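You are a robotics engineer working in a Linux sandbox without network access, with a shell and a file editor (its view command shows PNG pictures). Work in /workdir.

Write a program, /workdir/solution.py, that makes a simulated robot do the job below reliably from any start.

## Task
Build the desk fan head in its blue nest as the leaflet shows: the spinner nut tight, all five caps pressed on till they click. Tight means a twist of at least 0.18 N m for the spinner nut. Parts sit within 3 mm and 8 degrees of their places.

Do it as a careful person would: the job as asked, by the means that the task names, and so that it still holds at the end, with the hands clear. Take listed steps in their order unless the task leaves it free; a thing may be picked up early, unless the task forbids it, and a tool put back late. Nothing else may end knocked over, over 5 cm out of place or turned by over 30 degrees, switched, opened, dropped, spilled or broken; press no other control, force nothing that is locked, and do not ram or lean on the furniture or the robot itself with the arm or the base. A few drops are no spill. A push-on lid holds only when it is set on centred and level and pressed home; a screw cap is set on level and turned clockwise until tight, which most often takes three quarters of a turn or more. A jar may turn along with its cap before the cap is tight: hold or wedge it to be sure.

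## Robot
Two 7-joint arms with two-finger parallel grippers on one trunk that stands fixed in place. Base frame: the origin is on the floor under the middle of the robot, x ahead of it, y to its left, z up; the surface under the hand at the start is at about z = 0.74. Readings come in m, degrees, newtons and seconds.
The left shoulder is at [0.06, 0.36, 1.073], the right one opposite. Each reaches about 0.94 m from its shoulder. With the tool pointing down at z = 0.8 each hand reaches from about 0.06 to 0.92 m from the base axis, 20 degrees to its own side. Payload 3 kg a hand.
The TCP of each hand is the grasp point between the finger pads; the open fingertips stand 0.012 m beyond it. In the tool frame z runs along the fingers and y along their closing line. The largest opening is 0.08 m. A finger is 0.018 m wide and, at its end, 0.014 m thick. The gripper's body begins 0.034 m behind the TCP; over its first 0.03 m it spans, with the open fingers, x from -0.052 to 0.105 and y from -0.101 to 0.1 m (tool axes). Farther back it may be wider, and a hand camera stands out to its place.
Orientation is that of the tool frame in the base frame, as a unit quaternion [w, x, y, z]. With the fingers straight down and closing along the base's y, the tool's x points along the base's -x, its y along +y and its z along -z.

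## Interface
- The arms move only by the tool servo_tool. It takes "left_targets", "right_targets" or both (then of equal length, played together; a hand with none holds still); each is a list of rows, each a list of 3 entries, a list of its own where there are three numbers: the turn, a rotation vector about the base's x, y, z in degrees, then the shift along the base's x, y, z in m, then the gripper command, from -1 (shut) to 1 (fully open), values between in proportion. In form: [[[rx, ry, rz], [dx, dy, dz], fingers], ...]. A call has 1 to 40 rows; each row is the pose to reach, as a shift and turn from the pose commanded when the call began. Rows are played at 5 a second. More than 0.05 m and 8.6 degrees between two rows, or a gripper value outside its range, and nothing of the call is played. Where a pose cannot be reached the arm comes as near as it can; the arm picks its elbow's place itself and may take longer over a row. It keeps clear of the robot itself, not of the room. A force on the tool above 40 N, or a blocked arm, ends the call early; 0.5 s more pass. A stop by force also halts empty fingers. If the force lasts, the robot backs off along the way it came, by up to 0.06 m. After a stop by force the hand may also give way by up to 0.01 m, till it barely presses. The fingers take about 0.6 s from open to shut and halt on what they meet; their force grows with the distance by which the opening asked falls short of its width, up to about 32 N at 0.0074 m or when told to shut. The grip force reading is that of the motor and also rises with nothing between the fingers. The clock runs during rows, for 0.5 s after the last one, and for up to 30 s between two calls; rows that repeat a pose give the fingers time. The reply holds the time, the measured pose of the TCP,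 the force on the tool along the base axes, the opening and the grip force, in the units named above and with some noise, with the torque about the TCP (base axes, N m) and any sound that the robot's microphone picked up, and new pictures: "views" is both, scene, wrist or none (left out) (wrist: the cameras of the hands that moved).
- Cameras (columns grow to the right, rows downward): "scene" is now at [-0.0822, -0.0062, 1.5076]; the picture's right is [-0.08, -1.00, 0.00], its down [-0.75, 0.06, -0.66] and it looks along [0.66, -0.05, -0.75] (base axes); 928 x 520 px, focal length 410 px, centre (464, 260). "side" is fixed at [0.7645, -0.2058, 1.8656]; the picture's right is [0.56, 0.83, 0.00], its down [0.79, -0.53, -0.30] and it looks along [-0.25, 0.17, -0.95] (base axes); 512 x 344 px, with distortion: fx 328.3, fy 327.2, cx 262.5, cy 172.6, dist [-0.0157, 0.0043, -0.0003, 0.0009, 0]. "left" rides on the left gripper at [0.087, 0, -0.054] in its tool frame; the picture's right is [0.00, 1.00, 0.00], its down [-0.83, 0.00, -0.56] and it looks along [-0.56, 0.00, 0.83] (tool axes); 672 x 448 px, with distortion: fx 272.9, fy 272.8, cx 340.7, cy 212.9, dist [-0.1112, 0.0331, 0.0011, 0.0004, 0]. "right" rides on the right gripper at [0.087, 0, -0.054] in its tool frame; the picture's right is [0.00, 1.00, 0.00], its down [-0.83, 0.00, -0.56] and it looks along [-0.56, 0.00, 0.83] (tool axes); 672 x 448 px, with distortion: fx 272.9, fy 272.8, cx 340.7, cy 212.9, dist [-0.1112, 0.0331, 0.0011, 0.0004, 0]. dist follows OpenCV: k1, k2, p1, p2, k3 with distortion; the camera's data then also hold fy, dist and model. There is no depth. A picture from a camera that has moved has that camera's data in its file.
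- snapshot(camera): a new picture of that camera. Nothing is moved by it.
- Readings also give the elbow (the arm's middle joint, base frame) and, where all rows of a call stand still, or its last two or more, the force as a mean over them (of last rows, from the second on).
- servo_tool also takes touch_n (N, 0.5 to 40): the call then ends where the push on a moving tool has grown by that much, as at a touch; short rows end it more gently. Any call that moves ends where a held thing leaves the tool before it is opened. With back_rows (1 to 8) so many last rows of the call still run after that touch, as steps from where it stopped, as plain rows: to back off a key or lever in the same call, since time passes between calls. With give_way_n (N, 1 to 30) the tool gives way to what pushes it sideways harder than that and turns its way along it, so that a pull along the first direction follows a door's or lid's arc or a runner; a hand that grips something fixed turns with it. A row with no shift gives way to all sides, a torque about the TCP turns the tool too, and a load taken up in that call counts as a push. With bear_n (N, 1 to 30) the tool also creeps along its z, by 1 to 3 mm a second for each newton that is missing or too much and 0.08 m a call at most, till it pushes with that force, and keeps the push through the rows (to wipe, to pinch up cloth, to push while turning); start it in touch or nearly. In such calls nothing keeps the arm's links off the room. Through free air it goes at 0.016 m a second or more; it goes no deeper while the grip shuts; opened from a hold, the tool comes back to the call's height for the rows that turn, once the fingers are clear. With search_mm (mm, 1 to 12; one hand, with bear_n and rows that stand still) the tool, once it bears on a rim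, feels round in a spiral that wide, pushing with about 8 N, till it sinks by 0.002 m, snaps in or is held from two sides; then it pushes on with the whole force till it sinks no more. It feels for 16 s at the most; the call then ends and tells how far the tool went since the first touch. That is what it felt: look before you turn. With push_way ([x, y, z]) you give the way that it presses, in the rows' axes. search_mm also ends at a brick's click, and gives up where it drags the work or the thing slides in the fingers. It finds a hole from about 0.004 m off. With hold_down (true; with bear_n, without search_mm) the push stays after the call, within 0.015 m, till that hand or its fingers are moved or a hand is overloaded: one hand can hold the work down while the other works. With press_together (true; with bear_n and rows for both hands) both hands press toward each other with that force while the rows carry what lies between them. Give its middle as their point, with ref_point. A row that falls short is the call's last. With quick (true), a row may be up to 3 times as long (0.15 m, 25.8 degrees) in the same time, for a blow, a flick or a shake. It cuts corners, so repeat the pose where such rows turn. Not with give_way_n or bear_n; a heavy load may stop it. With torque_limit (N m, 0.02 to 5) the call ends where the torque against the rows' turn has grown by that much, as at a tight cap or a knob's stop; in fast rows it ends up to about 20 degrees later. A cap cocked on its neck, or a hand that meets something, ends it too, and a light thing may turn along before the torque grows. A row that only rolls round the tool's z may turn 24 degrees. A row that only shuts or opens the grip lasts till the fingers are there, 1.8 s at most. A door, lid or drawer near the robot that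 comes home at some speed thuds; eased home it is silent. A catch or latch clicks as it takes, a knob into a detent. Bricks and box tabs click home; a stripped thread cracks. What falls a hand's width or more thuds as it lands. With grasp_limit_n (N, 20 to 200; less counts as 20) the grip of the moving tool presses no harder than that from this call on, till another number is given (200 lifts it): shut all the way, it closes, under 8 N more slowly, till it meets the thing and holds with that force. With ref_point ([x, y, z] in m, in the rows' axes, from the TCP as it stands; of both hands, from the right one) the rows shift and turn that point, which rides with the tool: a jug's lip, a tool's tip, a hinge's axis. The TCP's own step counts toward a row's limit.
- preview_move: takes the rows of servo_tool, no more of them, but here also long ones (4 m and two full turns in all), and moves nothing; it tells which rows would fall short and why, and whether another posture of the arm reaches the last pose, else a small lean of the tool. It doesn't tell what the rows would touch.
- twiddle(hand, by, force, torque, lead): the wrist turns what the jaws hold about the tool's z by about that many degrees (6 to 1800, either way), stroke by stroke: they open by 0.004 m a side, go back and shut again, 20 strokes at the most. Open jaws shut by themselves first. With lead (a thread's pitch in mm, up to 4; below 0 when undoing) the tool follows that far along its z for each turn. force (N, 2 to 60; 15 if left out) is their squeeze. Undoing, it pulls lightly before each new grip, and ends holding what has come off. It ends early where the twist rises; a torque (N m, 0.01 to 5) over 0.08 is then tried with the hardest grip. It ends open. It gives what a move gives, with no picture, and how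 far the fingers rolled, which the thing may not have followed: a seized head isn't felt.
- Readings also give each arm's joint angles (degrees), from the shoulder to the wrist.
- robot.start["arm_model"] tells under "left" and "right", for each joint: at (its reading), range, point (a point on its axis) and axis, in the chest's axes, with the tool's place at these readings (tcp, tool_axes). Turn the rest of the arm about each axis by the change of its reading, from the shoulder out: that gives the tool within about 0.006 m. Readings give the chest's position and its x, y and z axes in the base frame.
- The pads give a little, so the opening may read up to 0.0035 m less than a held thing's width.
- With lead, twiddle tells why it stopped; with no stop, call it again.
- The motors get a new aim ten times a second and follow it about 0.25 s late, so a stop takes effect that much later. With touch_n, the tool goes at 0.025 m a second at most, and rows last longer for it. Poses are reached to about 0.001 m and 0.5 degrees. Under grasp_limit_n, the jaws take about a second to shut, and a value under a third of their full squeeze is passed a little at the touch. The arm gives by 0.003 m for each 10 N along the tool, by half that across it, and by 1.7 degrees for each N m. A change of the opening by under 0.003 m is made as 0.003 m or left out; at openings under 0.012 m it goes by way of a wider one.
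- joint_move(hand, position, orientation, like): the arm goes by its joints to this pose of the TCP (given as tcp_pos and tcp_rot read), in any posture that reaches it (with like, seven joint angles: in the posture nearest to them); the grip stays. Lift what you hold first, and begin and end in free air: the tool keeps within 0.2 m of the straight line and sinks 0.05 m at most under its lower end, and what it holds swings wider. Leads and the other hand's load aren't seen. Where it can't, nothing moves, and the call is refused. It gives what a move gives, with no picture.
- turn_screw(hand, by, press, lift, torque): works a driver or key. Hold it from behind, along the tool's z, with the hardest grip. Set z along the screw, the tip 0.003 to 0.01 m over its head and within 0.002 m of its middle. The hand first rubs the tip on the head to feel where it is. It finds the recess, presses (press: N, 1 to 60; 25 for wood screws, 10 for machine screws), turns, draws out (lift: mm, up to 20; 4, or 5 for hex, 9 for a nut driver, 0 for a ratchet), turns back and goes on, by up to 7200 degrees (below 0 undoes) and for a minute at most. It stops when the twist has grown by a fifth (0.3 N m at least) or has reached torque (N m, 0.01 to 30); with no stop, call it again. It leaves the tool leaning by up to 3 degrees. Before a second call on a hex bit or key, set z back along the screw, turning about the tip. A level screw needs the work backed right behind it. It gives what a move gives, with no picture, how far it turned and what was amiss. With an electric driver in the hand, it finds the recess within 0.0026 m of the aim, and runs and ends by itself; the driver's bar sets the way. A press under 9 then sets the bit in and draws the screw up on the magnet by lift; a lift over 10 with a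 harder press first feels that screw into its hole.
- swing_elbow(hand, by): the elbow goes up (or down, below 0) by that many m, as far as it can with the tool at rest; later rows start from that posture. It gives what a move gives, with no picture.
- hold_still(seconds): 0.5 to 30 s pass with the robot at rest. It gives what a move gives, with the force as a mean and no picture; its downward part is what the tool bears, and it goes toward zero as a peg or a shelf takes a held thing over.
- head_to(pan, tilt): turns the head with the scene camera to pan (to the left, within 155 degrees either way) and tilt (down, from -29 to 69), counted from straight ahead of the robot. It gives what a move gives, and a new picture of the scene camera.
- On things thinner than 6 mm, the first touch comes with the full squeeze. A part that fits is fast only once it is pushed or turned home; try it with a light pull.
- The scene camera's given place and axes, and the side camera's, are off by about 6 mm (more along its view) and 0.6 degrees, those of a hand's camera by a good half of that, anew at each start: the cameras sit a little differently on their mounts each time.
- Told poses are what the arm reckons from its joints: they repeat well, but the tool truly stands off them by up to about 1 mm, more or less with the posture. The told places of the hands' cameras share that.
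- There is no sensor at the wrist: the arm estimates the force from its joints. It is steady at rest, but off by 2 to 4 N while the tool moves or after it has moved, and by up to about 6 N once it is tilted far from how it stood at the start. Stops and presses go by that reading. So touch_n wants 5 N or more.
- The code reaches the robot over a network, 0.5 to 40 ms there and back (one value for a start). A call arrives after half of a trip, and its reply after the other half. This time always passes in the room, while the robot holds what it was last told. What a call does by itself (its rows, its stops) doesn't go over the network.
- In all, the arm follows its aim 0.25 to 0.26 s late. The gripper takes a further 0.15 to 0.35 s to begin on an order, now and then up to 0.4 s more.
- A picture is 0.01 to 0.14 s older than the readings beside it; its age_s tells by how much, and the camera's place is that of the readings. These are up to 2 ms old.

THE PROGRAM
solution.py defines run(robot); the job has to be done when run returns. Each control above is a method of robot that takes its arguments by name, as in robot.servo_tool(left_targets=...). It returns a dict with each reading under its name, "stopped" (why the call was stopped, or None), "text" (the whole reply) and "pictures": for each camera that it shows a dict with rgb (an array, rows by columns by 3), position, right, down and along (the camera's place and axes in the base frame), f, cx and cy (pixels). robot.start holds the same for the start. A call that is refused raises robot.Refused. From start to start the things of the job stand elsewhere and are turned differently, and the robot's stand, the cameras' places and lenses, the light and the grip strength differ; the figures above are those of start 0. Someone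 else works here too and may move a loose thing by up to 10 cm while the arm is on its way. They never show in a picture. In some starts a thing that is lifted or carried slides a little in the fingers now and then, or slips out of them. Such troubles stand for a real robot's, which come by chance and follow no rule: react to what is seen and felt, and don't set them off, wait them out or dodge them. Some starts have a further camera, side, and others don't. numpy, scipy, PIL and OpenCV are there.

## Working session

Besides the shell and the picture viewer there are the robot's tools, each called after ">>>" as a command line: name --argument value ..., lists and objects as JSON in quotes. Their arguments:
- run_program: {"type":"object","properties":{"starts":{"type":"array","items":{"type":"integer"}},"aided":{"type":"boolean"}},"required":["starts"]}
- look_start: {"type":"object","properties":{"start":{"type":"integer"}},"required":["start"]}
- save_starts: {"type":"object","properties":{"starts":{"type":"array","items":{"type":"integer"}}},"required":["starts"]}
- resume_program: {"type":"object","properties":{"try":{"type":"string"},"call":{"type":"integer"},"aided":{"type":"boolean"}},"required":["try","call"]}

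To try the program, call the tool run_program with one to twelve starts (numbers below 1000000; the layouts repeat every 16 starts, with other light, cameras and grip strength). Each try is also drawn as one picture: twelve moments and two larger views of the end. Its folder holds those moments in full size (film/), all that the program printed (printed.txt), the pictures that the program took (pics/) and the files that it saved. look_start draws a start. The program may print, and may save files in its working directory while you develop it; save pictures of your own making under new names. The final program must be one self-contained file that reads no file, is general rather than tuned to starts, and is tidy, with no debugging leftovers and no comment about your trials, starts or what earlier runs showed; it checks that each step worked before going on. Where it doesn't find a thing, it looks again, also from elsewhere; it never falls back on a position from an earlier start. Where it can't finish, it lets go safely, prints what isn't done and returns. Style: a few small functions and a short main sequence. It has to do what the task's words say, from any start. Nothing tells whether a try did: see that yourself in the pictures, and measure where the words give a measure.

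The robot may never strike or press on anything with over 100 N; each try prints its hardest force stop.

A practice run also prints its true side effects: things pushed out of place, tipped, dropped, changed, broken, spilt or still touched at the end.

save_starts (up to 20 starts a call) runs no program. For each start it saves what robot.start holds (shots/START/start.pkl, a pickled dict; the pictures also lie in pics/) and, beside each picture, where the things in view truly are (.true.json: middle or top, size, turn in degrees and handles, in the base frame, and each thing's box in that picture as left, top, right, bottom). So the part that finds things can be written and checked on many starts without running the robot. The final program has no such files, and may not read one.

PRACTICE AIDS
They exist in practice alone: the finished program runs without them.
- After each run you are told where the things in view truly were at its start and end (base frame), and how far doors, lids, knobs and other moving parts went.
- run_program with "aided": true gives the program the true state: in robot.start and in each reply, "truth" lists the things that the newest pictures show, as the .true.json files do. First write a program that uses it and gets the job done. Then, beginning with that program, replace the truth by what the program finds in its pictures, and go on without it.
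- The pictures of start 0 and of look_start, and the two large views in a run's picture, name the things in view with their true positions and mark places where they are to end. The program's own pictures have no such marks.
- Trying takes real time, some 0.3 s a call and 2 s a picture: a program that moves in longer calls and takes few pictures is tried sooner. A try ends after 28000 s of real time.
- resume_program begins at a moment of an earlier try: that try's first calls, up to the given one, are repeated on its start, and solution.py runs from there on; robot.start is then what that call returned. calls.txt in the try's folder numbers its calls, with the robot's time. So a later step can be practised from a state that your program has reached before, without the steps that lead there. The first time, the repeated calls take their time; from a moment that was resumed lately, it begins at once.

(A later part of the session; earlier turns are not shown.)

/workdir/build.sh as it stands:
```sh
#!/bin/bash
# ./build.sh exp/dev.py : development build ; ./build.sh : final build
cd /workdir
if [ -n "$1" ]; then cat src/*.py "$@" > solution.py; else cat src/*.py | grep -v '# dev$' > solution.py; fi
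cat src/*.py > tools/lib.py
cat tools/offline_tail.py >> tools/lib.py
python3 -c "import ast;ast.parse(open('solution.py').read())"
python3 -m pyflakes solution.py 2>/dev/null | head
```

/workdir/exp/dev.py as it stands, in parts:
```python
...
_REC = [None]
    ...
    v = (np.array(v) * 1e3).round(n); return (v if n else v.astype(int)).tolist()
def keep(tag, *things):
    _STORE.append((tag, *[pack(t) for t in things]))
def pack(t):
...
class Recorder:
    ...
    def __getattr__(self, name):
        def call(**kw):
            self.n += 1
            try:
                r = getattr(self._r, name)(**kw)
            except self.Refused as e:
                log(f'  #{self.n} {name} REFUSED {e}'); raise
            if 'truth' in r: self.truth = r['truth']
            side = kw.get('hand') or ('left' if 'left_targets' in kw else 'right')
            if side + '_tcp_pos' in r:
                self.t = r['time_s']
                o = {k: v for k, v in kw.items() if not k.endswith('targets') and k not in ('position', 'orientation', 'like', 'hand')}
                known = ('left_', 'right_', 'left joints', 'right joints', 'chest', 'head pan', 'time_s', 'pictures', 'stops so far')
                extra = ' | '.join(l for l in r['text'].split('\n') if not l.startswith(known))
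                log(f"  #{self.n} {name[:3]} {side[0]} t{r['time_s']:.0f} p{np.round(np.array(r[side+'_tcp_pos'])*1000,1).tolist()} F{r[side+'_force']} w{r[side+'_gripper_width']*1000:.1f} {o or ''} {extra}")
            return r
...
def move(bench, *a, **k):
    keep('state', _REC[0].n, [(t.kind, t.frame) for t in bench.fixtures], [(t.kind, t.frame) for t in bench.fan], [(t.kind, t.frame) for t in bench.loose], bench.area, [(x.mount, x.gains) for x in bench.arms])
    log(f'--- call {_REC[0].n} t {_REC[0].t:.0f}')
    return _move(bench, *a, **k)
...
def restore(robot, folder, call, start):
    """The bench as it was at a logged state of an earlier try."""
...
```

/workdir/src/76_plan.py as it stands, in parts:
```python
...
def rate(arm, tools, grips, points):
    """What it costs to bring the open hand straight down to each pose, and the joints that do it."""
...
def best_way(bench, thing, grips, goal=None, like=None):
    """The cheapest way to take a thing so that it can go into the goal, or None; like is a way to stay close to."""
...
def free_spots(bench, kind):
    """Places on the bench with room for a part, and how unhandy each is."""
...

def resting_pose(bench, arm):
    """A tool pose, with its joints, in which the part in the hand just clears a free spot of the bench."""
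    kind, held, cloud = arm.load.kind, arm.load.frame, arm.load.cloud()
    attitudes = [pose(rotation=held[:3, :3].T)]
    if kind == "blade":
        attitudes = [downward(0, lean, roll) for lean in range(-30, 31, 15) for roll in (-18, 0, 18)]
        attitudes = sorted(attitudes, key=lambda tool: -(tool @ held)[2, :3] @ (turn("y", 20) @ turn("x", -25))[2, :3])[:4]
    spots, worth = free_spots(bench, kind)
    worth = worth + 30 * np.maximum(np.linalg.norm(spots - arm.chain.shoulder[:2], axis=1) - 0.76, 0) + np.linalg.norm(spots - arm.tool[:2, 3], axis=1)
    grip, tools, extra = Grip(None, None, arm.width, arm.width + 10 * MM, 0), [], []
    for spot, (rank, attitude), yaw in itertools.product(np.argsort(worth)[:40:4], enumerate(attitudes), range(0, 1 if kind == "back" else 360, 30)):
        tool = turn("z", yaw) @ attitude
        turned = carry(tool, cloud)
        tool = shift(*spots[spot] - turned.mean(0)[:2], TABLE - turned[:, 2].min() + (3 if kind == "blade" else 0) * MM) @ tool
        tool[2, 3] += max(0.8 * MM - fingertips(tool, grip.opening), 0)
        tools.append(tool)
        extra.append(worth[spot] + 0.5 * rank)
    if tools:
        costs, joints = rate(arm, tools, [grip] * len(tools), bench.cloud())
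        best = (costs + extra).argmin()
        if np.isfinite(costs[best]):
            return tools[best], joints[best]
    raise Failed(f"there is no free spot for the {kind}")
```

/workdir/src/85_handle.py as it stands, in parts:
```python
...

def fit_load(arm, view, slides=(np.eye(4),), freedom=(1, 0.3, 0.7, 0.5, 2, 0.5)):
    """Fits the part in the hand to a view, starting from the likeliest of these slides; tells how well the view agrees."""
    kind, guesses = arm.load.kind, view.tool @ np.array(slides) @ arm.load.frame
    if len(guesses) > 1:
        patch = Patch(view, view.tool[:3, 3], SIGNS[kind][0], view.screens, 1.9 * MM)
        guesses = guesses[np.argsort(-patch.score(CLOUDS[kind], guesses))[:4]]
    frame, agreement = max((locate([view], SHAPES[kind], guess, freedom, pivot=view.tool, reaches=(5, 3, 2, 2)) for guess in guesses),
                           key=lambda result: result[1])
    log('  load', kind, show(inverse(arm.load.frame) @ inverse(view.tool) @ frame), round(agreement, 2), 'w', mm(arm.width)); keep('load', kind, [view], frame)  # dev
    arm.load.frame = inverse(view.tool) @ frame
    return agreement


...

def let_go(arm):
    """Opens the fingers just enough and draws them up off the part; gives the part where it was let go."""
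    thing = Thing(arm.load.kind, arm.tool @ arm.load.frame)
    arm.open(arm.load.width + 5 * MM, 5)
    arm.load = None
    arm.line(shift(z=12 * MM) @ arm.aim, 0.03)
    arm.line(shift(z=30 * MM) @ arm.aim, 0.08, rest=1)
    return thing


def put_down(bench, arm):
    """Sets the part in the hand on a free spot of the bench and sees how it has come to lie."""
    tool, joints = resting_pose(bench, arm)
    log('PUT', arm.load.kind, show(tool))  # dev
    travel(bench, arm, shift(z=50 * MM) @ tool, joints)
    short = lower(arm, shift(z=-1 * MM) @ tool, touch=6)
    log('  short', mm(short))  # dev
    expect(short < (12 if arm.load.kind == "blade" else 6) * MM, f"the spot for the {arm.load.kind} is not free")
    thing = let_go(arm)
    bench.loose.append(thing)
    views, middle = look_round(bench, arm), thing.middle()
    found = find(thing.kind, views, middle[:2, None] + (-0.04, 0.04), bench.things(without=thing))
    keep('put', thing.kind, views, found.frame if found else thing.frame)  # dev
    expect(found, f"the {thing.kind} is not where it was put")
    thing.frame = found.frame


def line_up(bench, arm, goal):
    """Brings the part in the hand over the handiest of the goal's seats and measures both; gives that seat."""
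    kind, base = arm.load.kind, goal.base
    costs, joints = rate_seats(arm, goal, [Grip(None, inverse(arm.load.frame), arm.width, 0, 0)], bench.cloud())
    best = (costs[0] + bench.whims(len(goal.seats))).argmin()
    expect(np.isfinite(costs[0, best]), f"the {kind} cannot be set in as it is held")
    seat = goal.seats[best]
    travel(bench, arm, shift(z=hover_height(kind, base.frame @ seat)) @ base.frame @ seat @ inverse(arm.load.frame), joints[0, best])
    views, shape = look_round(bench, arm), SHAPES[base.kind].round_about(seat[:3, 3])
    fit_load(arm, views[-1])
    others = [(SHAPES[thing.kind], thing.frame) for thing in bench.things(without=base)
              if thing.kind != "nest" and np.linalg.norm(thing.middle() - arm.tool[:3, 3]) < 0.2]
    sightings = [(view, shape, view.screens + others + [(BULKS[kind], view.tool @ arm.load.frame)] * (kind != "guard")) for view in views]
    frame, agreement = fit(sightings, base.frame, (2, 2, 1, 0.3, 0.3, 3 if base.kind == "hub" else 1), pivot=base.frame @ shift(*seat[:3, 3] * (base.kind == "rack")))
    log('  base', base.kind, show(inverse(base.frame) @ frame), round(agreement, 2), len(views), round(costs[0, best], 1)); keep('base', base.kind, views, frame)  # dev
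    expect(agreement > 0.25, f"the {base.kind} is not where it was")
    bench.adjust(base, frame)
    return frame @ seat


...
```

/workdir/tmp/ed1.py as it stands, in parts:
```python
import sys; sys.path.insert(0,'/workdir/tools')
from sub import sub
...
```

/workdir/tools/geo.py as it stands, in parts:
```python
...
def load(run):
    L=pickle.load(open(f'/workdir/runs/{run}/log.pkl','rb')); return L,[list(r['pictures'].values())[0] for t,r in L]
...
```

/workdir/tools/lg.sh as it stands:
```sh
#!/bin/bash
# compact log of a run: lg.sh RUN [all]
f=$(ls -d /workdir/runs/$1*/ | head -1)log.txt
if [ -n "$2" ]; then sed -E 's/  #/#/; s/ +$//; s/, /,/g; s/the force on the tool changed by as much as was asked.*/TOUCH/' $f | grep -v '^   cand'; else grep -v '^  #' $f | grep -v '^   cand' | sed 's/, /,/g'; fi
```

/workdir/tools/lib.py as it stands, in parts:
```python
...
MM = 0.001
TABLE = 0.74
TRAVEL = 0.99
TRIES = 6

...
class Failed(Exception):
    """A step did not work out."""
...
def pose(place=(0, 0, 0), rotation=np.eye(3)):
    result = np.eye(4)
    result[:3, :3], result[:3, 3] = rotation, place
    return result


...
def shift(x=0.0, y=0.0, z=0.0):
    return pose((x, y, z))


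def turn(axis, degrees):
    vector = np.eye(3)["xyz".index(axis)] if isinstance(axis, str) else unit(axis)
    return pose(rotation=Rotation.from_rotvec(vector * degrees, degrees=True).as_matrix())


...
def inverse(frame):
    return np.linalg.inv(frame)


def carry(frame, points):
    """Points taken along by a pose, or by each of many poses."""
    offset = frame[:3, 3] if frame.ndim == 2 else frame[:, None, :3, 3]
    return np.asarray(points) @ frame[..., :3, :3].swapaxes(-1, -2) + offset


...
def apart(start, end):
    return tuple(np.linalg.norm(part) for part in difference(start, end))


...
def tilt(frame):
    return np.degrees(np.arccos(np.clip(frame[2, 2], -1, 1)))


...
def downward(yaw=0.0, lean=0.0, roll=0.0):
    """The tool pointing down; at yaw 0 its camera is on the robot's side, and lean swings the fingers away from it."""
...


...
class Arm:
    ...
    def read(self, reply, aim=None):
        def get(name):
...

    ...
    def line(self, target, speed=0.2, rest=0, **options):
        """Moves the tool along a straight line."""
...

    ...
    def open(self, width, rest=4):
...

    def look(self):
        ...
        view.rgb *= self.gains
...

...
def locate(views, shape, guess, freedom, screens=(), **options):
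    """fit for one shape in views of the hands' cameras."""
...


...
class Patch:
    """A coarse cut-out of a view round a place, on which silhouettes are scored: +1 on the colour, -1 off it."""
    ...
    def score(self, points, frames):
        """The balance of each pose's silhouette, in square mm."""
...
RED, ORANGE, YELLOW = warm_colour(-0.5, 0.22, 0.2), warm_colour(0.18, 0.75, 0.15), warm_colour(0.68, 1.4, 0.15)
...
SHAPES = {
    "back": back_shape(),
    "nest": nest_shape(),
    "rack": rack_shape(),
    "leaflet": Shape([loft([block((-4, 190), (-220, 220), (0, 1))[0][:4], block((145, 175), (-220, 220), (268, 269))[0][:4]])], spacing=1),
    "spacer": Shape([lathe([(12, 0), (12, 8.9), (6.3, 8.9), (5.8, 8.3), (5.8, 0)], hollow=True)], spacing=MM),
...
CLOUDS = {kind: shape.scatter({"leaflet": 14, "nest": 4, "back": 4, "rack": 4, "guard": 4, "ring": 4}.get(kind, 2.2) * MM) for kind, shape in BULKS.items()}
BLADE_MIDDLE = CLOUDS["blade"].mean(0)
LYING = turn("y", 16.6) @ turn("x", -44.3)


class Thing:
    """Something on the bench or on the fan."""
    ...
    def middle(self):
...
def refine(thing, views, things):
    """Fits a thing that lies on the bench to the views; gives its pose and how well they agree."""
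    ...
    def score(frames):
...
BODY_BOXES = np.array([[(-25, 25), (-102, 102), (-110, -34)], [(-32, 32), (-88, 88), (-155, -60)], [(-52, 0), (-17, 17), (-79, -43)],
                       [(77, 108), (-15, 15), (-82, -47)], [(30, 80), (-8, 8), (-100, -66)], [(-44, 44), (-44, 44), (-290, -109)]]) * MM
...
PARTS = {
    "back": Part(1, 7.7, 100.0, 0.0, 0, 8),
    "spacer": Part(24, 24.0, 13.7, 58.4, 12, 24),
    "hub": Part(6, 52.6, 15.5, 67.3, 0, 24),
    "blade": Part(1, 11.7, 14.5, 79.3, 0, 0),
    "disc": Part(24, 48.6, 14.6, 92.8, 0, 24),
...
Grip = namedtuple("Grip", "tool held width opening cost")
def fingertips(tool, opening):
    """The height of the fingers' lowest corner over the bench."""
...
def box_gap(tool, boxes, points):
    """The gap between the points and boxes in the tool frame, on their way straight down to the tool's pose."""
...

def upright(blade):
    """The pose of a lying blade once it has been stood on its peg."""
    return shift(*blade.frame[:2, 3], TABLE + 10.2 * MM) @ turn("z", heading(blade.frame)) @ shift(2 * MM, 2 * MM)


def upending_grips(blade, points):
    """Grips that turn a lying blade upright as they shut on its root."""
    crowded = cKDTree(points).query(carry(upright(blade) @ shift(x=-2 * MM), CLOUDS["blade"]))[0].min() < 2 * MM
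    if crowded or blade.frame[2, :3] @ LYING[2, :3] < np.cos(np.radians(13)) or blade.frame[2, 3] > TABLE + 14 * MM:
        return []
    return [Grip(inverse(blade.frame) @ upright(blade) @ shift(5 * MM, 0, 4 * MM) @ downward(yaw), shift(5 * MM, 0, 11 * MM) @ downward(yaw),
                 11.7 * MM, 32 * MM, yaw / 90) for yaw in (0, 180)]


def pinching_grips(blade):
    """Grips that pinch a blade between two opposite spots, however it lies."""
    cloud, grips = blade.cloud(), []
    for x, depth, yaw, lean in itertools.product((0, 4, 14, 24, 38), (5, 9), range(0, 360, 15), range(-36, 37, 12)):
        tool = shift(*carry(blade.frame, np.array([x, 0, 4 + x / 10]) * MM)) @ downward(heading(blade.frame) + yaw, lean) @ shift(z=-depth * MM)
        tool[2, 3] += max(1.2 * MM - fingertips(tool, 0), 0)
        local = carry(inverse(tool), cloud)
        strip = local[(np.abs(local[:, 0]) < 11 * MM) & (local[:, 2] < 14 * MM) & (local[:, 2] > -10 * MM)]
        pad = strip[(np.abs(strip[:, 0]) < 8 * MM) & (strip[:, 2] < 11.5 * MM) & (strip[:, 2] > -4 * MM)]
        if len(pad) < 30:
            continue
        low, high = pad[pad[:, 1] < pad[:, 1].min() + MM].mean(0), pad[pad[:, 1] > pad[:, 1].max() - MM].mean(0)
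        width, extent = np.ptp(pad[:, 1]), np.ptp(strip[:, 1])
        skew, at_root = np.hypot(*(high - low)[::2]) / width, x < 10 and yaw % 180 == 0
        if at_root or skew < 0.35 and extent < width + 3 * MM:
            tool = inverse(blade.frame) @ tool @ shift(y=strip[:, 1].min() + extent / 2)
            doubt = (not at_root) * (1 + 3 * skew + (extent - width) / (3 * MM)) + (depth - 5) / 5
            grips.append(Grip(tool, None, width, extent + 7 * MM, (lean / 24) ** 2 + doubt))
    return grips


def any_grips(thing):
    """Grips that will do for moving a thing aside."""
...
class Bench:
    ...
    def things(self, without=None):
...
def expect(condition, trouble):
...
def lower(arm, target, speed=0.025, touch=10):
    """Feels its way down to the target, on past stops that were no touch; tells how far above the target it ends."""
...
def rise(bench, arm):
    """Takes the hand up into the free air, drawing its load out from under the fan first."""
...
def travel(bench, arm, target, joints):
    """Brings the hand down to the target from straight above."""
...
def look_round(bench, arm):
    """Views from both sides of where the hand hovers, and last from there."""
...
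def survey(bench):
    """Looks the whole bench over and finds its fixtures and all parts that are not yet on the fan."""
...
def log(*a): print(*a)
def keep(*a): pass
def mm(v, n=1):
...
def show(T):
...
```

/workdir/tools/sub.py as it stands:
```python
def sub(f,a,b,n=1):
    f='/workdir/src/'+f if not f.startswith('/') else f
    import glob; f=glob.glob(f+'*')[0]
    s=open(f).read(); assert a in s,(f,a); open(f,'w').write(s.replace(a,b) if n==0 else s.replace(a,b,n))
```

```bash
cd /workdir; cat > tmp/ed2.py <<'EOF'
import sys; sys.path.insert(0,'/workdir/tools')
from sub import sub
sub('60','''LYING = turn("y", 16.6) @ turn("x", -44.3)
''','''BLADE_ROOT = np.array([0, 0, 7 * MM])
LYING = turn("y", 16.6) @ turn("x", -44.3)
''')
sub('74','''def upright(blade):''','''def face_up(frame):
    """1 for a blade that lies so that it can be stood up, -1 for one that lies on its other face."""
    return frame[..., 2, :3] @ LYING[2, :3]


def upright(blade):''')
sub('74','blade.frame[2, :3] @ LYING[2, :3] < np.cos(np.radians(13))','face_up(blade.frame) < np.cos(np.radians(13))')
sub('74','''    """Grips that pinch a blade between two opposite spots, however it lies."""
    cloud, grips = blade.cloud(), []
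    for x, depth, yaw, lean in itertools.product((0, 4, 14, 24, 38), (5, 9), range(0, 360, 15), range(-36, 37, 12)):''',
'''    """Grips that pinch a blade however it lies; to turn one over, the fingers should point from its root toward its tip."""
    cloud, grips, overturned = blade.cloud(), [], face_up(blade.frame) < -0.3
    leans = (-48, -42, *range(-36, 37, 12), 42, 48)
    for x, depth, yaw, lean in itertools.product((0, 4, 14, 24, 38), (5, 9), range(0, 360, 15), leans):''')
sub('74','''            grips.append(Grip(tool, None, width, extent + 7 * MM, (lean / 24) ** 2 + doubt))''',
'''            cost = 15 * (0.75 - tool[0, 2]) + 4 * doubt if overturned else (lean / 24) ** 2 + doubt
            grips.append(Grip(tool, None, width, extent + 7 * MM, cost))''')
s=open('/workdir/src/76_plan.py').read()
s=s[:s.index('def resting_pose')]+'''def laid_down(arm, attitude, opening):
    """The tool's pose in this attitude with its load's middle at the origin, as low over the bench as load and hand allow."""
    cloud = carry(attitude, arm.load.cloud())
    tool = shift(*-cloud.mean(0)[:2], TABLE - cloud[:, 2].min() + 3 * MM * (arm.load.kind == "blade")) @ attitude
    return shift(z=max(0.8 * MM - fingertips(tool, opening), 8 * MM - box_gap(tool, BODY_BOXES, np.zeros((0, 3)))[1], 0)) @ tool


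def resting_attitudes(arm, opening):
    """Tool poses that lay the load down at the origin, with their costs: a blade is to fall face up, other parts stay level."""
    if arm.load.kind != "blade":
        return [(0, laid_down(arm, pose(rotation=arm.load.frame[:3, :3].T), opening))]
    found = []
    for lean, roll in itertools.product(range(-48, 61, 6), range(-36, 37, 6)):
        tool = laid_down(arm, downward(0, lean, roll), opening)
        fall = carry(tool, arm.load.cloud())[:, 2].min() - TABLE
        cost = 25 * max(0.85 - face_up(tool @ arm.load.frame), 0) + (lean / 60) ** 2 + (roll / 40) ** 2 + (fall / (12 * MM)) ** 2
        found.append((cost, tool))
    return sorted(found, key=lambda entry: entry[0])[:16:4]


def resting_pose(bench, arm):
    """A tool pose, with its joints, in which the part in the hand just clears a free spot of the bench."""
    grip = Grip(None, None, arm.width, arm.width + 10 * MM, 0)
    spots, worth = free_spots(bench, arm.load.kind)
    worth += 30 * np.maximum(np.linalg.norm(spots - arm.chain.shoulder[:2], axis=1) - 0.76, 0) + np.linalg.norm(spots - arm.tool[:2, 3], axis=1)
    yaws = range(0, 1 if arm.load.kind == "back" else 360, 30)
    options = [(worth[spot] + cost, shift(*spots[spot]) @ turn("z", yaw) @ tool)
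               for spot, (cost, tool), yaw in itertools.product(np.argsort(worth)[:40:4], resting_attitudes(arm, grip.opening), yaws)]
    if options:
        extra, tools = zip(*options)
        costs, joints = rate(arm, tools, [grip] * len(tools), bench.cloud())
        best = (costs + extra).argmin()
        if np.isfinite(costs[best]):
            return tools[best], joints[best]
    raise Failed(f"there is no free spot for the {arm.load.kind}")
'''
open('/workdir/src/76_plan.py','w').write(s)

s=open('/workdir/src/85_handle.py').read()
a,b=s.index('def fit_load'),s.index('def let_go')
s=s[:a]+'''def fit_load(arm, view, guesses, freedom=(1, 0.3, 0.7, 0.5, 2, 0.5)):
    """Fits the part in the hand to a view, starting from each of the guesses; tells how well the view agrees."""
    kind = arm.load.kind
    frame, agreement = max((locate([view], SHAPES[kind], view.tool @ guess, freedom, pivot=view.tool, reaches=(5, 3, 2, 2)) for guess in guesses),
                           key=lambda result: result[1])
    log('  load', kind, show(inverse(arm.load.frame) @ inverse(view.tool) @ frame), round(agreement, 2), 'w', mm(arm.width), 'tcp', show(inverse(frame) @ view.tool)); keep('load', kind, [view], frame)  # dev
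    arm.load.frame = inverse(view.tool) @ frame
    return agreement


def find_root(arm):
    """Finds a blade in fingers that have just shut on the sides of its root and so turned it square to them."""
    view, held = arm.look(), arm.load.frame
    axis = np.cross(held[:3, 1], (0, np.sign(held[1, 1]), 0))
    square = turn(axis, np.degrees(np.arcsin(np.linalg.norm(axis)))) @ held
    root = view.tool @ pose(carry(held, BLADE_ROOT) * (1, 0, 1), square[:3, :3])
    frames = np.array([shift(*root[:2, 0] * x * MM) @ root @ turn("y", pitch) @ shift(*-BLADE_ROOT)
                       for x in range(-10, 23, 2) for pitch in range(-24, 25, 4)])
    frames[:, 2, 3] += np.maximum(TABLE - carry(frames, CLOUDS["blade"])[..., 2].min(1), 0)
    scores = Patch(view, view.tool[:3, 3], ORANGE, view.screens, 1.9 * MM).score(CLOUDS["blade"], frames)
    fit_load(arm, view, inverse(view.tool) @ frames[np.argsort(-scores)[:5]], (3, 0.3, 1, 0.7, 4, 0.7))


def close_up(bench, way):
    """Hovers over the thing to be taken and measures it, and the parts round it, from close by."""
    arm, thing, tool = way.arm, way.thing, way.frame @ way.grip.tool
    arm.open(way.grip.opening, 1)
    travel(bench, arm, shift(z=45 * MM) @ tool, way.joints)
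    views = look_round(bench, arm)
    frame, agreement = refine(thing, views, bench.things())
    latest = refine(Thing(thing.kind, frame), views[-1:], bench.things(without=thing))[1]
    log('  see', thing.kind, show(inverse(thing.frame) @ frame), round(agreement, 2), round(latest, 2), len(views), show(frame)); keep('see', thing.kind, views, frame)  # dev
    expect(min(agreement, 1.5 * latest) > 0.35, f"the {thing.kind} is not where it was")
    thing.frame = frame
    for other in bench.loose:
        if other is not thing and np.linalg.norm(other.middle() - tool[:3, 3]) < 0.07:
            frame, agreement = refine(other, views, bench.things())
            log('    near', other.kind, show(inverse(other.frame) @ frame), round(agreement, 2))  # dev
            other.frame = frame if agreement > 0.45 else other.frame


def reach_for(bench, way):
    """Lowers the open fingers round the thing."""
    arm, tool = way.arm, way.frame @ way.grip.tool
    arm.open(way.grip.opening, 3)
    hover = shift(z=45 * MM) @ tool
    if apart(arm.aim, hover)[1] < 20:
        arm.line(hover, 0.05)
    else:
        travel(bench, arm, hover, way.joints)
    expect(lower(arm, tool, touch=7) < 2.5 * MM, f"the fingers met something beside the {way.thing.kind}")


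def shut_on(arm, kind, frame, width):
    """Shuts the fingers on a part that lies at this pose, which makes it the arm's load."""
    arm.open(0, 8)
    log('  shut', mm(arm.width), mm(width))  # dev
    expect(arm.width > 0.5 * width, f"the fingers missed the {kind}")
    arm.load = Thing(kind, inverse(arm.tool) @ frame)
    arm.load.width = arm.width
    if kind == "blade" and 10 * MM < arm.width < 13 * MM and abs(arm.load.frame[1, 0]) < 0.3:
        find_root(arm)


def shift_grip(arm, held):
    """Slides the fingers along a blade that stands on the bench, to hold its root at this place."""
    blade = arm.tool @ arm.load.frame
    expect(tilt(blade) < 25, "the blade did not stand up")
    along = (blade @ held - arm.tool)[:3, 3] @ arm.tool[:3, 0]
    arm.open(arm.width + 3.2 * MM)
    arm.load = None
    arm.line(shift(z=9.5 * MM) @ arm.aim @ shift(x=along), 0.02, rest=1)
    shut_on(arm, "blade", blade, PARTS["blade"].width * MM)


def take(bench, way, grips, goal):
    """Picks a thing up."""
    arm, thing = way.arm, way.thing
    log('TAKE', thing.kind, arm.side, round(way.cost, 1), getattr(grips, '__name__', ''), goal and goal.base.kind, show(way.frame @ way.grip.tool))  # dev
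    close_up(bench, way)
    way = best_way(bench, thing, grips(thing), goal, like=way)
    expect(way, f"the {thing.kind} cannot be taken as it lies")
    reach_for(bench, way)
    shut_on(arm, thing.kind, way.frame, way.grip.width)
    bench.loose, bench.fan = ([other for other in things if other is not thing] for things in (bench.loose, bench.fan))
    if way.grip.held is way.grip.tool:
        arm.load.frame = shift(y=-carry(arm.load.frame, way.grip.held[:3, 3])[1]) @ arm.load.frame
    elif way.grip.held is not None:
        shift_grip(arm, way.grip.held)
    expect(way.grip.held is None or abs(arm.width - way.grip.width) < 2.5 * MM, f"the {thing.kind} sits badly in the fingers")
    rise(bench, arm)
    if way.grip.held is not None:
        fit_load(arm, arm.look(), [arm.load.frame])


'''+s[b:]
s=s.replace('fit_load(arm, views[-1])','fit_load(arm, views[-1], [arm.load.frame])')
open('/workdir/src/85_handle.py','w').write(s)
EOF
python3 tmp/ed2.py; cat exp/f1.py; tools/lg.sh 029_start3 | grep -A1 -n 'call 516'
```

```text
def experiment(robot):
    b = restore(robot, '026_start0', 289, 0); A = b.arms[1]
    t = min((t for t in b.loose if t.kind == 'blade'), key=lambda t: t.frame[1, 3]); b.loose.remove(t); mid = t.middle(); home = mid.copy()
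    variants = [(13.2, 0, 0), (14.4, 0, 0), (15.5, 0, 0), (13.6, -3, 0), (13.6, 3, 0), (13.6, 0, -2)]
    for trial in range(48):
        h, x, y = variants[trial % 6]
        A.open(0.032, 1); H = shift(*mid[:2], 0.80) @ downward(-90); A.line(H @ shift(-0.06, 0.035), rest=1); vs = [A.look()]; A.line(H, rest=1); vs.append(A.look())
        t = find('blade', vs, mid[:2, None] + (-0.04, 0.04), [])
        if not upending_grips(t, np.zeros((1, 3))):
            log('odd', show(t.frame)); b.loose.append(t); move(b, best_way(b, t, any_grips(t))); t = b.loose.pop(); mid = t.middle(); continue
        G = upright(t) @ shift(x * MM, y * MM, (h - 10.2) * MM) @ downward()
        q, ok = A.chain.solve(G)
        if apart(A.tool, G)[1] > 80: travel(b, A, shift(z=0.04) @ G, q)
        A.line(shift(z=0.02) @ G); lower(A, G, touch=7); tr = []
        for w in (0, 0):
            A.open(w * MM); tr.append(f"{A.width * 1e3:.1f}" + 'S' * ('left the tool' in A.text) + 'F' * ('passed its limit' in A.text))
        out = ''; mid = t.middle()
        if 0.01 < A.width < 0.013:
            A.open(A.width + 3.2 * MM); A.line(shift(z=(23.5 - h) * MM) @ A.aim, 0.02, rest=1); A.open(0, 5); out = f'{A.width*1e3:.1f} '
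            A.load = Thing('blade', inverse(A.tool) @ upright(t)); v = A.look()
            a = fit_load(A, v, [shift(x * MM, 0, z * MM) @ turn("y", pitch) for x in range(-12, 13, 2) for z in (0, -2) for pitch in range(-16, 17, 4)], (3, 0.3, 1, 0.7, 4, 0.7))
            F = A.tool @ A.load.frame; out += ' ' + show(downward() @ A.load.frame) + f' {a:.2f}'
            T = A.aim; A.line(shift(z=0.01) @ T); D = shift(*(home - carry(F, BLADE_MIDDLE))[:2]); A.line(D @ shift(z=0.01) @ T); A.line(D @ T, 0.03); mid = home.copy(); A.load = None
        log('T', f'{h},{x},{y}', ' '.join(tr), '|', out)
        A.open(0.036, 5); A.line(shift(z=0.03) @ A.aim)
108:--- call 516 t 868
109-TAKE blade left 0.0 any_grips None [572.5,203.5,755.6] [154.6,0.0,-180.0]
```

```bash
cd /workdir; cat > tmp/ed3.py <<'EOF'
import sys; sys.path.insert(0,'/workdir/tools')
from sub import sub
s=open('/workdir/src/85_handle.py').read()
a,b=s.index('def shut_on'),s.index('def let_go')
s=s[:a]+'''def shut_on(arm, kind, frame, widths):
    """Shuts the fingers on a part that lies at this pose; if they end between these widths, it is the arm's load."""
    arm.open(0, 8)
    log('  shut', mm(arm.width), mm(widths))  # dev
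    expect(widths[0] < arm.width < widths[1], f"the fingers did not get hold of the {kind}")
    arm.load = Thing(kind, inverse(arm.tool) @ frame)
    arm.load.width = arm.width


def stand_up(arm, lying, held):
    """Shuts the fingers on a lying blade's root, which stands it on its peg, and then shifts them to hold it as wanted."""
    shut_on(arm, "blade", lying, ROOT_WIDTHS)
    find_root(arm)
    blade, arm.load = arm.tool @ arm.load.frame, None
    along = (blade @ held - arm.tool)[:3, 3] @ arm.tool[:3, 0]
    arm.open(arm.width + 3.2 * MM)
    arm.line(shift(z=9.5 * MM) @ arm.aim @ shift(x=along), 0.02, rest=1)
    shut_on(arm, "blade", blade, ROOT_WIDTHS)
    find_root(arm)


def grasp(arm, kind, frame, grip):
    """Takes hold of the part between the open fingers and works out how it sits in them."""
    if grip.held is None:
        shut_on(arm, kind, frame, (0.4 * grip.width, grip.opening))
        if ROOT_WIDTHS[0] < arm.width < ROOT_WIDTHS[1] and abs(arm.load.frame[1, 0]) < 0.3:
            find_root(arm)
    elif grip.held is grip.tool:
        shut_on(arm, kind, frame, grip.width + np.array([-2.5, 2]) * MM)
        arm.load.frame = shift(y=-carry(arm.load.frame, grip.held[:3, 3])[1]) @ arm.load.frame
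    else:
        stand_up(arm, frame, grip.held)


def take(bench, way, grips, goal):
    """Picks a thing up."""
    arm, thing = way.arm, way.thing
    log('TAKE', thing.kind, arm.side, round(way.cost, 1), getattr(grips, '__name__', ''), goal and goal.base.kind, show(way.frame @ way.grip.tool))  # dev
    close_up(bench, way)
    way = best_way(bench, thing, grips(thing), goal, like=way)
    expect(way, f"the {thing.kind} cannot be taken as it lies")
    reach_for(bench, way)
    grasp(arm, thing.kind, way.frame, way.grip)
    bench.loose, bench.fan = ([other for other in things if other is not thing] for things in (bench.loose, bench.fan))
    rise(bench, arm)
    if way.grip.held is not None:
        fit_load(arm, arm.look(), [arm.load.frame])


'''+s[b:]
open('/workdir/src/85_handle.py','w').write(s)
sub('60','BLADE_ROOT = np.array([0, 0, 7 * MM])','BLADE_ROOT, ROOT_WIDTHS = np.array([0, 0, 7 * MM]), (10 * MM, 13 * MM)')
sub('85','''    arm.open(arm.load.width + 5 * MM, 5)
    arm.load = None''','''    arm.open(arm.load.width + gap, 5)
    arm.load = None''')
sub('85','def let_go(arm):','def let_go(arm, gap=5 * MM):')
sub('85','''    thing = let_go(arm)
    bench.loose.append(thing)''','''    thing = let_go(arm, 10 * MM)
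    bench.loose.append(thing)''')
sub('85','''    expect(found, f"the {thing.kind} is not where it was put")
''','''    expect(found, f"the {thing.kind} is not where it was put")
    log('  lies', show(found.frame), 'let go at', show(thing.frame), round(face_up(thing.frame), 2), round(face_up(found.frame), 2))  # dev
''')
sub('85','middle[:2, None] + (-0.04, 0.04)','middle[:2, None] + (-0.06, 0.06)')
EOF
python3 tmp/ed3.py
cat > exp/f2.py <<'EOF'
def experiment(robot):
    global LYING
    b = restore(robot, '029_start3', 516, 3)
    t = min((t for t in b.loose if t.kind == 'blade'), key=lambda t: face_up(t.frame))
    std, over = LYING, turn('y', 5) @ turn('x', 136)
    for trial in range(12):
        try:
            LYING = std
            if face_up(t.frame) > 0.9:
                # stand it up, then tip it over backwards by hand
                w = best_way(b, t, upending_grips(t, b.cloud(without=t)))
                if w and trial % 2:
                    take(b, w, lambda l: upending_grips(l, b.cloud(without=l)), None); put_down(b, w.arm); t = b.loose[-1]; continue
                LYING = over
            log('TRIAL', trial, 'back' if LYING is over else 'forth')
            move(b, best_way(b, t, any_grips(t))); t = b.loose[-1]
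        except Failed as e:
            log('FAILED', e); LYING = std
            for arm in b.arms:
                if arm.load: put_down(b, arm)
                elif arm.fingers == -1: arm.open(arm.width + 10 * MM)
            survey(b); t = min((t for t in b.loose if t.kind == 'blade'), key=lambda t: np.linalg.norm(t.frame[:2, 3] - (.58, .2)))
EOF
./build.sh exp/dev.py exp/f2.py; sed -n '505,520p' runs/029_start3/calls.txt | cut -c1-150
```

```text
505 851.0 s servo_tool
506 852.6 s servo_tool
507 852.6 s snapshot
508 854.1 s servo_tool
509 854.1 s snapshot
510 855.1 s servo_tool
511 862.0 s servo_tool
512 863.1 s servo_tool
513 865.4 s servo_tool
514 866.5 s servo_tool
515 867.6 s servo_tool
516 867.6 s snapshot
517 872.7 s servo_tool
518 873.6 s servo_tool
519 874.9 s servo_tool
520 878.0 s joint_move
```

>>> resume_program --try "029_start3" --call 516

```text
start 3: the program ran to its end; ended at 1543 s after 419 calls; force stops 0; side effects: none; picture: runs/030_start3/film.png
truly, at the start (base frame, m): spacer ring middle [0.444, -0.475, 0.744], turned 142.0 degrees; impeller hub middle [0.469, -0.392, 0.746], turned -30.0 degrees; fan blade middle [0.453, 0.27, 0.75], turned -144.0 degrees; fan blade middle [0.419, -0.062, 0.748], turned 109.0 degrees; fan blade middle [0.471, 0.116, 0.769], turned 0.0 degrees; fan blade middle [0.471, 0.066, 0.769], turned 0.0 degrees; fan blade middle [0.657, 0.252, 0.748], turned 58.0 degrees; fan blade middle [0.468, -0.22, 0.748], turned -95.0 degrees; clamp disc middle [0.512, -0.538, 0.744], turned -172.0 degrees; rim ring middle [0.697, 0.04, 0.755], turned 170.0 degrees; wire front guard middle [0.714, -0.394, 0.759], turned -101.0 degrees; spinner nut middle [0.565, -0.402, 0.748], turned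 70.0 degrees; stud cap middle [0.53, 0.088, 0.747], turned -50.0 degrees; stud cap middle [0.586, -0.335, 0.747], turned 172.0 degrees; stud cap middle [0.762, -0.194, 0.747], turned 176.0 degrees; stud cap middle [0.456, -0.525, 0.747], turned 94.0 degrees
truly, at the end (base frame, m): spacer ring middle [0.606, -0.17, 0.802], turned 47.0 degrees; impeller hub middle [0.606, -0.17, 0.813], turned -29.0 degrees; fan blade middle [0.605, -0.126, 0.826], turned 91.0 degrees; fan blade middle [0.685, 0.363, 0.748], turned -30.0 degrees; fan blade middle [0.567, -0.149, 0.826], turned 151.0 degrees; fan blade middle [0.643, -0.147, 0.826], turned 31.0 degrees; fan blade middle [0.606, -0.213, 0.826], turned -89.0 degrees; fan blade middle [0.468, -0.22, 0.748], turned -95.0 degrees; clamp disc middle [0.512, -0.538, 0.744], turned -172.0 degrees; rim ring middle [0.697, 0.04, 0.755], turned 170.0 degrees; wire front guard middle [0.714, -0.394, 0.759], turned -101.0 degrees; spinner nut middle [0.565, -0.402, 0.748], turned 70.0 degrees; stud cap middle [0.53, 0.088, 0.747], turned -50.0 degrees; stud cap middle [0.586, -0.335, 0.747], turned 172.0 degrees; stud cap middle [0.762, -0.194, 0.747], turned 176.0 degrees; stud cap middle [0.456, -0.525, 0.747], turned 94.0 degrees
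```

```bash
cd /workdir; tools/lg.sh 030_start3 | cut -c1-200 | grep -v '^survey\|near\|---'
```

```text
TRIAL 0 forth
TAKE blade right 1.8 any_grips None [573.0,203.1,756.6] [-25.4,-42.0,180.0]
  see blade [-0.0,-0.9,0.5] [-0.3,-0.4,-1.4] 0.81 0.8 3 [573.6,205.5,752.6] [-25.5,4.6,135.6]
  shut 11.5 [9.2,30.2]
  load blade [-3.4,3.9,-0.6] [14.4,16.1,47.3] 0.63 w 11.5 tcp [3.3,-0.0,0.3] [0.5,25.3,-1.3]
PUT blade [575.1,198.2,797.8] [-1.0,40.1,-139.2]
  short -0.2
  lies [599.9,155.1,749.7] [87.3,17.4,-44.2] let go at [573.8,196.8,799.4] [29.5,54.8,-114.8] 0.42 1.0
TAKE blade right 0.0 <lambda> None [598.2,162.2,754.2] [-92.7,0.0,-180.0]
  see blade [0.3,0.4,-0.8] [-0.3,-0.1,-0.3] 0.75 0.65 3 [600.2,155.1,748.8] [87.2,17.1,-44.4]
  shut 11.8 [10.0,13.0]
  load blade [3.3,-1.6,4.1] [-6.8,-6.0,45.8] 0.54 w 11.8 tcp [2.0,0.1,3.1] [-179.2,8.0,-179.0]
  shut 11.5 [10.0,13.0]
  load blade [5.9,0.5,0.5] [0.1,-3.6,-0.1] 0.67 w 11.5 tcp [0.3,0.1,12.6] [-179.3,4.5,-179.4]
  load blade [-0.0,0.1,-0.2] [-0.2,-0.4,0.2] 0.68 w 11.5 tcp [0.4,0.1,12.8] [-179.0,4.1,-179.2]
PUT blade [603.6,176.3,768.7] [-2.5,-11.7,-167.7]
  short -0.3
  lies [608.2,182.4,748.2] [-179.0,16.9,-44.1] let go at [607.7,178.4,755.5] [175.6,15.6,-11.9] 0.86 1.0
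TRIAL 2 back
TAKE blade left 2.0 any_grips None [609.4,180.3,756.3] [-179.0,-24.0,-180.0]
  see blade [-1.2,-0.9,0.8] [0.3,0.4,0.1] 0.84 0.89 3 [608.9,182.5,749.6] [-179.0,17.4,-44.0]
  shut 11.5 [9.2,30.1]
  load blade [5.4,-2.0,5.1] [-17.0,-14.2,46.2] 0.66 w 11.5 tcp [-7.3,-0.3,4.8] [1.8,-19.5,-179.7]
PUT blade [579.1,227.8,813.5] [15.5,44.5,-124.5]
  short -0.2
  lies [600.8,191.1,758.8] [85.5,9.0,136.8] let go at [578.9,234.3,805.8] [42.0,54.5,75.1] 0.35 1.0
TRIAL 3 forth
TAKE blade left -0.2 any_grips None [602.6,187.2,759.7] [85.5,-42.0,180.0]
  see blade [-0.3,-6.7,1.4] [5.5,0.7,-0.5] 0.82 0.84 3 [596.8,190.3,753.3] [82.0,4.8,135.8]
  shut 11.5 [9.2,30.1]
  load blade [1.1,3.2,-0.7] [15.6,18.0,46.8] 0.75 w 11.5 tcp [-0.1,0.1,-0.9] [1.8,23.2,-0.4]
PUT blade [611.5,188.0,808.1] [99.0,40.9,-129.0]
  short 0.6
  lies [649.3,213.7,750.3] [-178.5,17.7,-43.6] let go at [611.0,187.9,807.5] [130.1,50.2,-105.6] 0.51 1.0
TRIAL 4 back
TAKE blade left 1.6 any_grips None [650.5,211.7,757.7] [-178.5,-24.0,180.0]
  see blade [-0.4,0.5,-1.1] [-0.8,-0.2,-0.1] 0.83 0.87 3 [650.0,214.1,749.3] [-178.9,17.0,-43.8]
  shut 12.2 [9.2,30.1]
  load blade [0.1,-1.8,5.5] [-4.2,-4.1,45.1] 0.72 w 12.2 tcp [-3.5,-0.1,2.4] [1.3,-35.1,178.3]
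PUT blade [597.4,242.3,808.1] [9.0,40.9,-129.0]
  short 0.4
  lies [608.3,201.8,754.8] [84.4,5.7,136.0] let go at [596.6,244.7,804.7] [59.0,54.1,90.4] 0.48 1.0
TRIAL 5 forth
TAKE blade left 0.1 any_grips None [610.4,201.5,756.3] [84.4,-48.0,180.0]
  see blade [-0.0,-0.4,0.9] [0.8,0.2,-0.0] 0.81 0.85 3 [608.5,201.6,753.9] [84.0,5.0,135.9]
  shut 11.1 [9.2,30.1]
  load blade [1.8,3.2,0.1] [13.6,15.8,46.4] 0.79 w 11.1 tcp [-2.4,-0.1,-1.0] [1.0,32.3,-0.8]
PUT blade [592.8,220.6,808.1] [9.0,40.9,-129.0]
  short 0.1
  lies [624.8,190.6,750.2] [103.5,17.3,-44.2] let go at [593.0,221.8,805.2] [53.7,52.2,-94.7] 0.6 1.0
TRIAL 6 back
TAKE blade left 1.2 any_grips None [622.3,191.9,756.6] [103.5,-36.0,180.0]
  see blade [-0.2,-0.0,-0.9] [-0.2,-0.0,-0.0] 0.83 0.86 3 [625.5,190.4,749.6] [103.3,17.2,-44.3]
  shut 11.8 [9.1,30.1]
  load blade [1.6,-3.3,7.1] [-9.5,-10.2,44.9] 0.77 w 11.8 tcp [-2.1,-0.0,0.1] [-0.4,-39.2,-179.8]
PUT blade [589.8,237.5,808.1] [39.0,40.9,-129.0]
  short -0.1
  lies [623.3,214.3,754.5] [124.9,5.5,135.7] let go at [589.4,238.3,805.3] [95.5,53.9,94.2] 0.51 1.0
TRIAL 7 forth
TAKE blade left -0.1 any_grips None [627.3,212.2,756.3] [124.9,-48.0,180.0]
  see blade [-0.0,-0.4,1.0] [0.6,0.1,-0.0] 0.81 0.81 3 [623.7,214.4,753.6] [124.5,5.1,135.6]
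  shut 11.1 [9.3,30.2]
  load blade [1.2,3.4,-0.8] [13.4,15.8,46.8] 0.76 w 11.1 tcp [-5.5,-0.1,-2.0] [1.2,32.3,-1.1]
PUT blade [646.4,205.9,808.1] [99.0,40.9,-129.0]
  short -0.0
  lies [671.0,235.3,749.9] [-170.0,17.1,-44.4] let go at [642.5,205.6,802.6] [144.1,51.9,-93.7] 0.61 1.0
TRIAL 8 back
TAKE blade left -1.5 any_grips None [670.0,232.9,756.6] [-170.0,-42.0,-180.0]
  see blade [-0.4,-0.1,-1.0] [0.3,-0.0,0.4] 0.84 0.82 3 [671.4,236.2,749.4] [-169.8,17.3,-43.9]
  shut 12.2 [8.9,30.1]
  load blade [2.0,-0.9,3.9] [-15.5,-15.1,44.1] 0.71 w 12.2 tcp [-1.0,-0.0,4.7] [-1.2,-37.9,-177.5]
PUT blade [653.3,229.5,808.1] [99.0,40.9,-129.0]
  short -0.0
  lies [689.9,247.0,754.7] [-169.5,5.2,135.8] let go at [650.7,225.2,806.3] [153.2,54.1,90.6] 0.48 1.0
TRIAL 9 forth
TAKE blade left 1.1 any_grips None [689.2,249.0,756.6] [-169.5,-42.0,-180.0]
  see blade [-0.3,-0.1,0.7] [-0.2,-0.0,0.5] 0.84 0.81 3 [690.2,247.5,754.1] [-169.4,5.4,136.3]
  shut 11.5 [9.2,30.0]
  load blade [-1.7,2.1,0.4] [13.8,16.3,45.7] 0.72 w 11.5 tcp [1.9,0.2,-0.4] [1.7,26.4,-0.3]
PUT blade [701.1,258.0,808.1] [129.0,40.9,-129.0]
  short -0.2
  lies [718.7,301.3,750.8] [-143.5,17.5,-43.9] let go at [701.6,256.6,808.5] [164.6,51.0,-102.4] 0.54 1.0
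TRIAL 10 back
TAKE blade left -1.1 any_grips None [718.8,298.8,756.6] [-143.5,-42.0,-180.0]
  see blade [0.8,1.5,-1.7] [-1.3,-0.2,0.3] 0.83 0.85 3 [718.5,301.4,748.4] [-144.4,16.5,-43.8]
  shut 12.2 [8.6,30.1]
  load blade [5.6,0.1,2.7] [-19.5,-19.6,47.4] 0.32 w 12.2 tcp [-3.0,0.1,8.6] [-0.2,-31.1,179.7]
PUT blade [661.0,300.2,808.1] [9.0,40.9,-129.0]
  short -0.1
  lies [682.3,371.6,749.6] [-86.3,15.6,-43.1] let go at [655.0,305.9,804.0] [51.5,53.3,83.4] 0.43 -0.94
TAKE blade left 0.0 <lambda> None [684.8,364.7,754.2] [93.7,0.0,180.0]
  see blade [0.5,0.7,0.8] [0.4,1.7,-0.8] 0.73 0.69 3 [683.4,371.1,749.6] [-87.2,17.1,-44.1]
  shut 12.2 [10.0,13.0]
  load blade [0.3,0.7,2.7] [-5.8,-7.0,44.0] 0.59 w 12.2 tcp [5.7,0.2,4.4] [179.2,8.3,179.6]
  shut 11.5 [10.0,13.0]
  load blade [-1.7,-0.2,-0.4] [-1.0,-2.6,0.9] 0.72 w 11.5 tcp [7.1,0.1,13.7] [-179.7,5.7,-179.4]
  load blade [0.1,0.0,-0.1] [0.1,-0.0,0.1] 0.67 w 11.5 tcp [7.0,0.1,13.7] [-179.8,5.6,-179.3]
PUT blade [673.1,369.3,768.6] [147.5,-11.7,-167.7]
  short 0.1
  lies [661.4,370.6,748.9] [-29.9,16.5,-43.9] let go at [662.8,373.3,757.0] [-33.8,17.4,-12.0] 0.86 1.0
cpu 45 calls 419 t 1543
```

```bash
cd /workdir; python3 - <<'EOF'
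import json,glob
d=json.load(open(glob.glob('shots/0/pics/*scene.true.json')[0])); print(type(d)); print(json.dumps(d)[:900])
EOF
grep -n "truth" -r exp/*.py | head -5; ls -la --time-style=full-iso runs/029_start0/ | head; ls -la --time-style=full-iso runs/029_start3/ runs/028_start0 | head -30
```

```text
<class 'dict'>
{"time_s": 0.0, "things": [{"name": "spacer ring", "centre": [0.434, -0.072, 0.744], "size": [0.024, 0.024, 0.009], "yaw": -28.0, "tilt": 0, "foot_top_z": [0.74, 0.749], "box": [469, 305, 480, 317]}, {"name": "impeller hub", "centre": [0.46, -0.312, 0.746], "size": [0.053, 0.053, 0.012], "yaw": 11.0, "tilt": 0, "foot_top_z": [0.74, 0.752], "box": [566, 283, 591, 305]}, {"name": "fan blade", "centre": [0.483, 0.357, 0.752], "size": [0.058, 0.038, 0.037], "yaw": -51.0, "tilt": 78, "foot_top_z": [0.725, 0.778], "box": [267, 295, 292, 318]}, {"name": "fan blade", "centre": [0.471, 0.265, 0.769], "size": [0.058, 0.038, 0.037], "yaw": 0.0, "tilt": 3, "foot_top_z": [0.749, 0.789], "box": [310, 289, 331, 314]}, {"name": "fan blade", "centre": [0.471, 0.215, 0.769], "size": [0.058, 0.038, 0.037], "yaw": 0.0, "tilt": 3, "foot_top_z": [0.749, 0.789], "box": [334, 287, 354, 312]}, {"name": "fan blad
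exp/dev.py:28:        self._r = robot; self.start = robot.start; self.Refused = robot.Refused; self.n = 0; self.truth = robot.start.get('truth'); _REC[0] = self; self.t = 0
exp/dev.py:36:            if 'truth' in r: self.truth = r['truth']
exp/devlib.py:20:        self._r = robot; self.start = robot.start; self.Refused = robot.Refused; self.n = 0; self.truth = robot.start.get('truth')
exp/devlib.py:28:            if 'truth' in r: self.truth = r['truth']
total 1852
drwxr-xr-x  4 agent agent    4096 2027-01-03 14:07:53.209331294 +0000 .
drwxr-xr-x 48 agent agent    4096 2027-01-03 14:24:31.781367791 +0000 ..
-rw-r--r--  1 agent agent   19749 1970-01-01 00:00:00.000000000 +0000 calls.txt
drwxr-xr-x  2 agent agent    4096 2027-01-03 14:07:53.009331287 +0000 film
-rw-r--r--  1 agent agent 1510288 1970-01-01 00:00:00.000000000 +0000 film.png
-rw-r--r--  1 agent agent   64667 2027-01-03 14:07:33.633371612 +0000 log.txt
drwxr-xr-x  2 agent agent   20480 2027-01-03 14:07:31.513661639 +0000 pics
-rw-r--r--  1 agent agent      66 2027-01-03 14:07:33.633371612 +0000 printed.txt
-rw-r--r--  1 agent agent   84804 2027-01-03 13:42:41.799875183 +0000 solution.py
runs/028_start0:
total 5316
drwxr-xr-x  4 agent agent    4096 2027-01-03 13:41:23.013273174 +0000 .
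drwxr-xr-x 48 agent agent    4096 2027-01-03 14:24:31.781367791 +0000 ..
-rw-r--r--  1 agent agent   31563 1970-01-01 00:00:00.000000000 +0000 calls.txt
drwxr-xr-x  2 agent agent    4096 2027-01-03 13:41:22.845273168 +0000 film
-rw-r--r--  1 agent agent 1385319 1970-01-01 00:00:00.000000000 +0000 film.png
-rw-r--r--  1 agent agent   73638 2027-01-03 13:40:56.757272214 +0000 log.txt
drwxr-xr-x  2 agent agent   12288 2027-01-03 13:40:53.310865509 +0000 pics
-rw-r--r--  1 agent agent       0 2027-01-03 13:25:30.884325770 +0000 printed.txt
-rw-r--r--  1 agent agent   86908 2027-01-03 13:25:30.603795187 +0000 solution.py
-rw-r--r--  1 agent agent 3825810 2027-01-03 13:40:56.761272215 +0000 store.pkl

runs/029_start3/:
total 1896
drwxr-xr-x  4 agent agent    4096 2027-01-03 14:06:31.425328305 +0000 .
drwxr-xr-x 48 agent agent    4096 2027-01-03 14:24:31.781367791 +0000 ..
-rw-r--r--  1 agent agent   25864 1970-01-01 00:00:00.000000000 +0000 calls.txt
drwxr-xr-x  2 agent agent    4096 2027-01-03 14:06:31.133328295 +0000 film
-rw-r--r--  1 agent agent 1493688 1970-01-01 00:00:00.000000000 +0000 film.png
-rw-r--r--  1 agent agent   85296 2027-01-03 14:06:03.709327292 +0000 log.txt
drwxr-xr-x  2 agent agent   20480 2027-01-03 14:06:00.039466261 +0000 pics
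-rw-r--r--  1 agent agent     376 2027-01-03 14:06:03.709327292 +0000 printed.txt
-rw-r--r--  1 agent agent   84804 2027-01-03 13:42:41.706511428 +0000 solution.py
-rw-r--r--  1 agent agent  202378 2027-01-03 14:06:03.717327293 +0000 store.pkl
```

```bash
cd /workdir; python3 - <<'EOF'
import sys; sys.path.insert(0,'/workdir/tools')
from sub import sub
sub('00','TRIES = 6','TRIES = 12')
sub('/workdir/exp/dev.py','''def keep(tag, *things):
''','''NAMES = {'spacer': 'spacer', 'hub': 'hub', 'blade': 'blade', 'disc': 'disc', 'nut': 'nut', 'ring': 'rim ring', 'guard': 'guard', 'stud cap': 'stud cap', 'centre cap': 'cent', 'back': 'back'}
def keep(tag, *things):
    truth = _REC[0].truth if _REC[0] else None
    if truth and tag in ('load', 'see', 'seated', 'put'):
        F = things[2]; c = CLOUDS[things[0]]; mid = carry(F, (c.min(0) + c.max(0)) / 2)
        ts = [t for t in (truth['things'] if isinstance(truth, dict) else truth) if NAMES[things[0]] in t['name']]
        if ts:
            t = min(ts, key=lambda t: np.linalg.norm(t['centre'] - mid))
            log('      true', mm(F[:3, :3].T @ (t['centre'] - mid)), 'tilt', t['tilt'], round(tilt(F)))
''')
sub('/workdir/exp/dev.py','''            self.n += 1
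''','''            self.n += 1
            if self.t > 3200: raise RuntimeError('too long')
''')
EOF
./build.sh exp/dev.py
```

```text
(no output)
```

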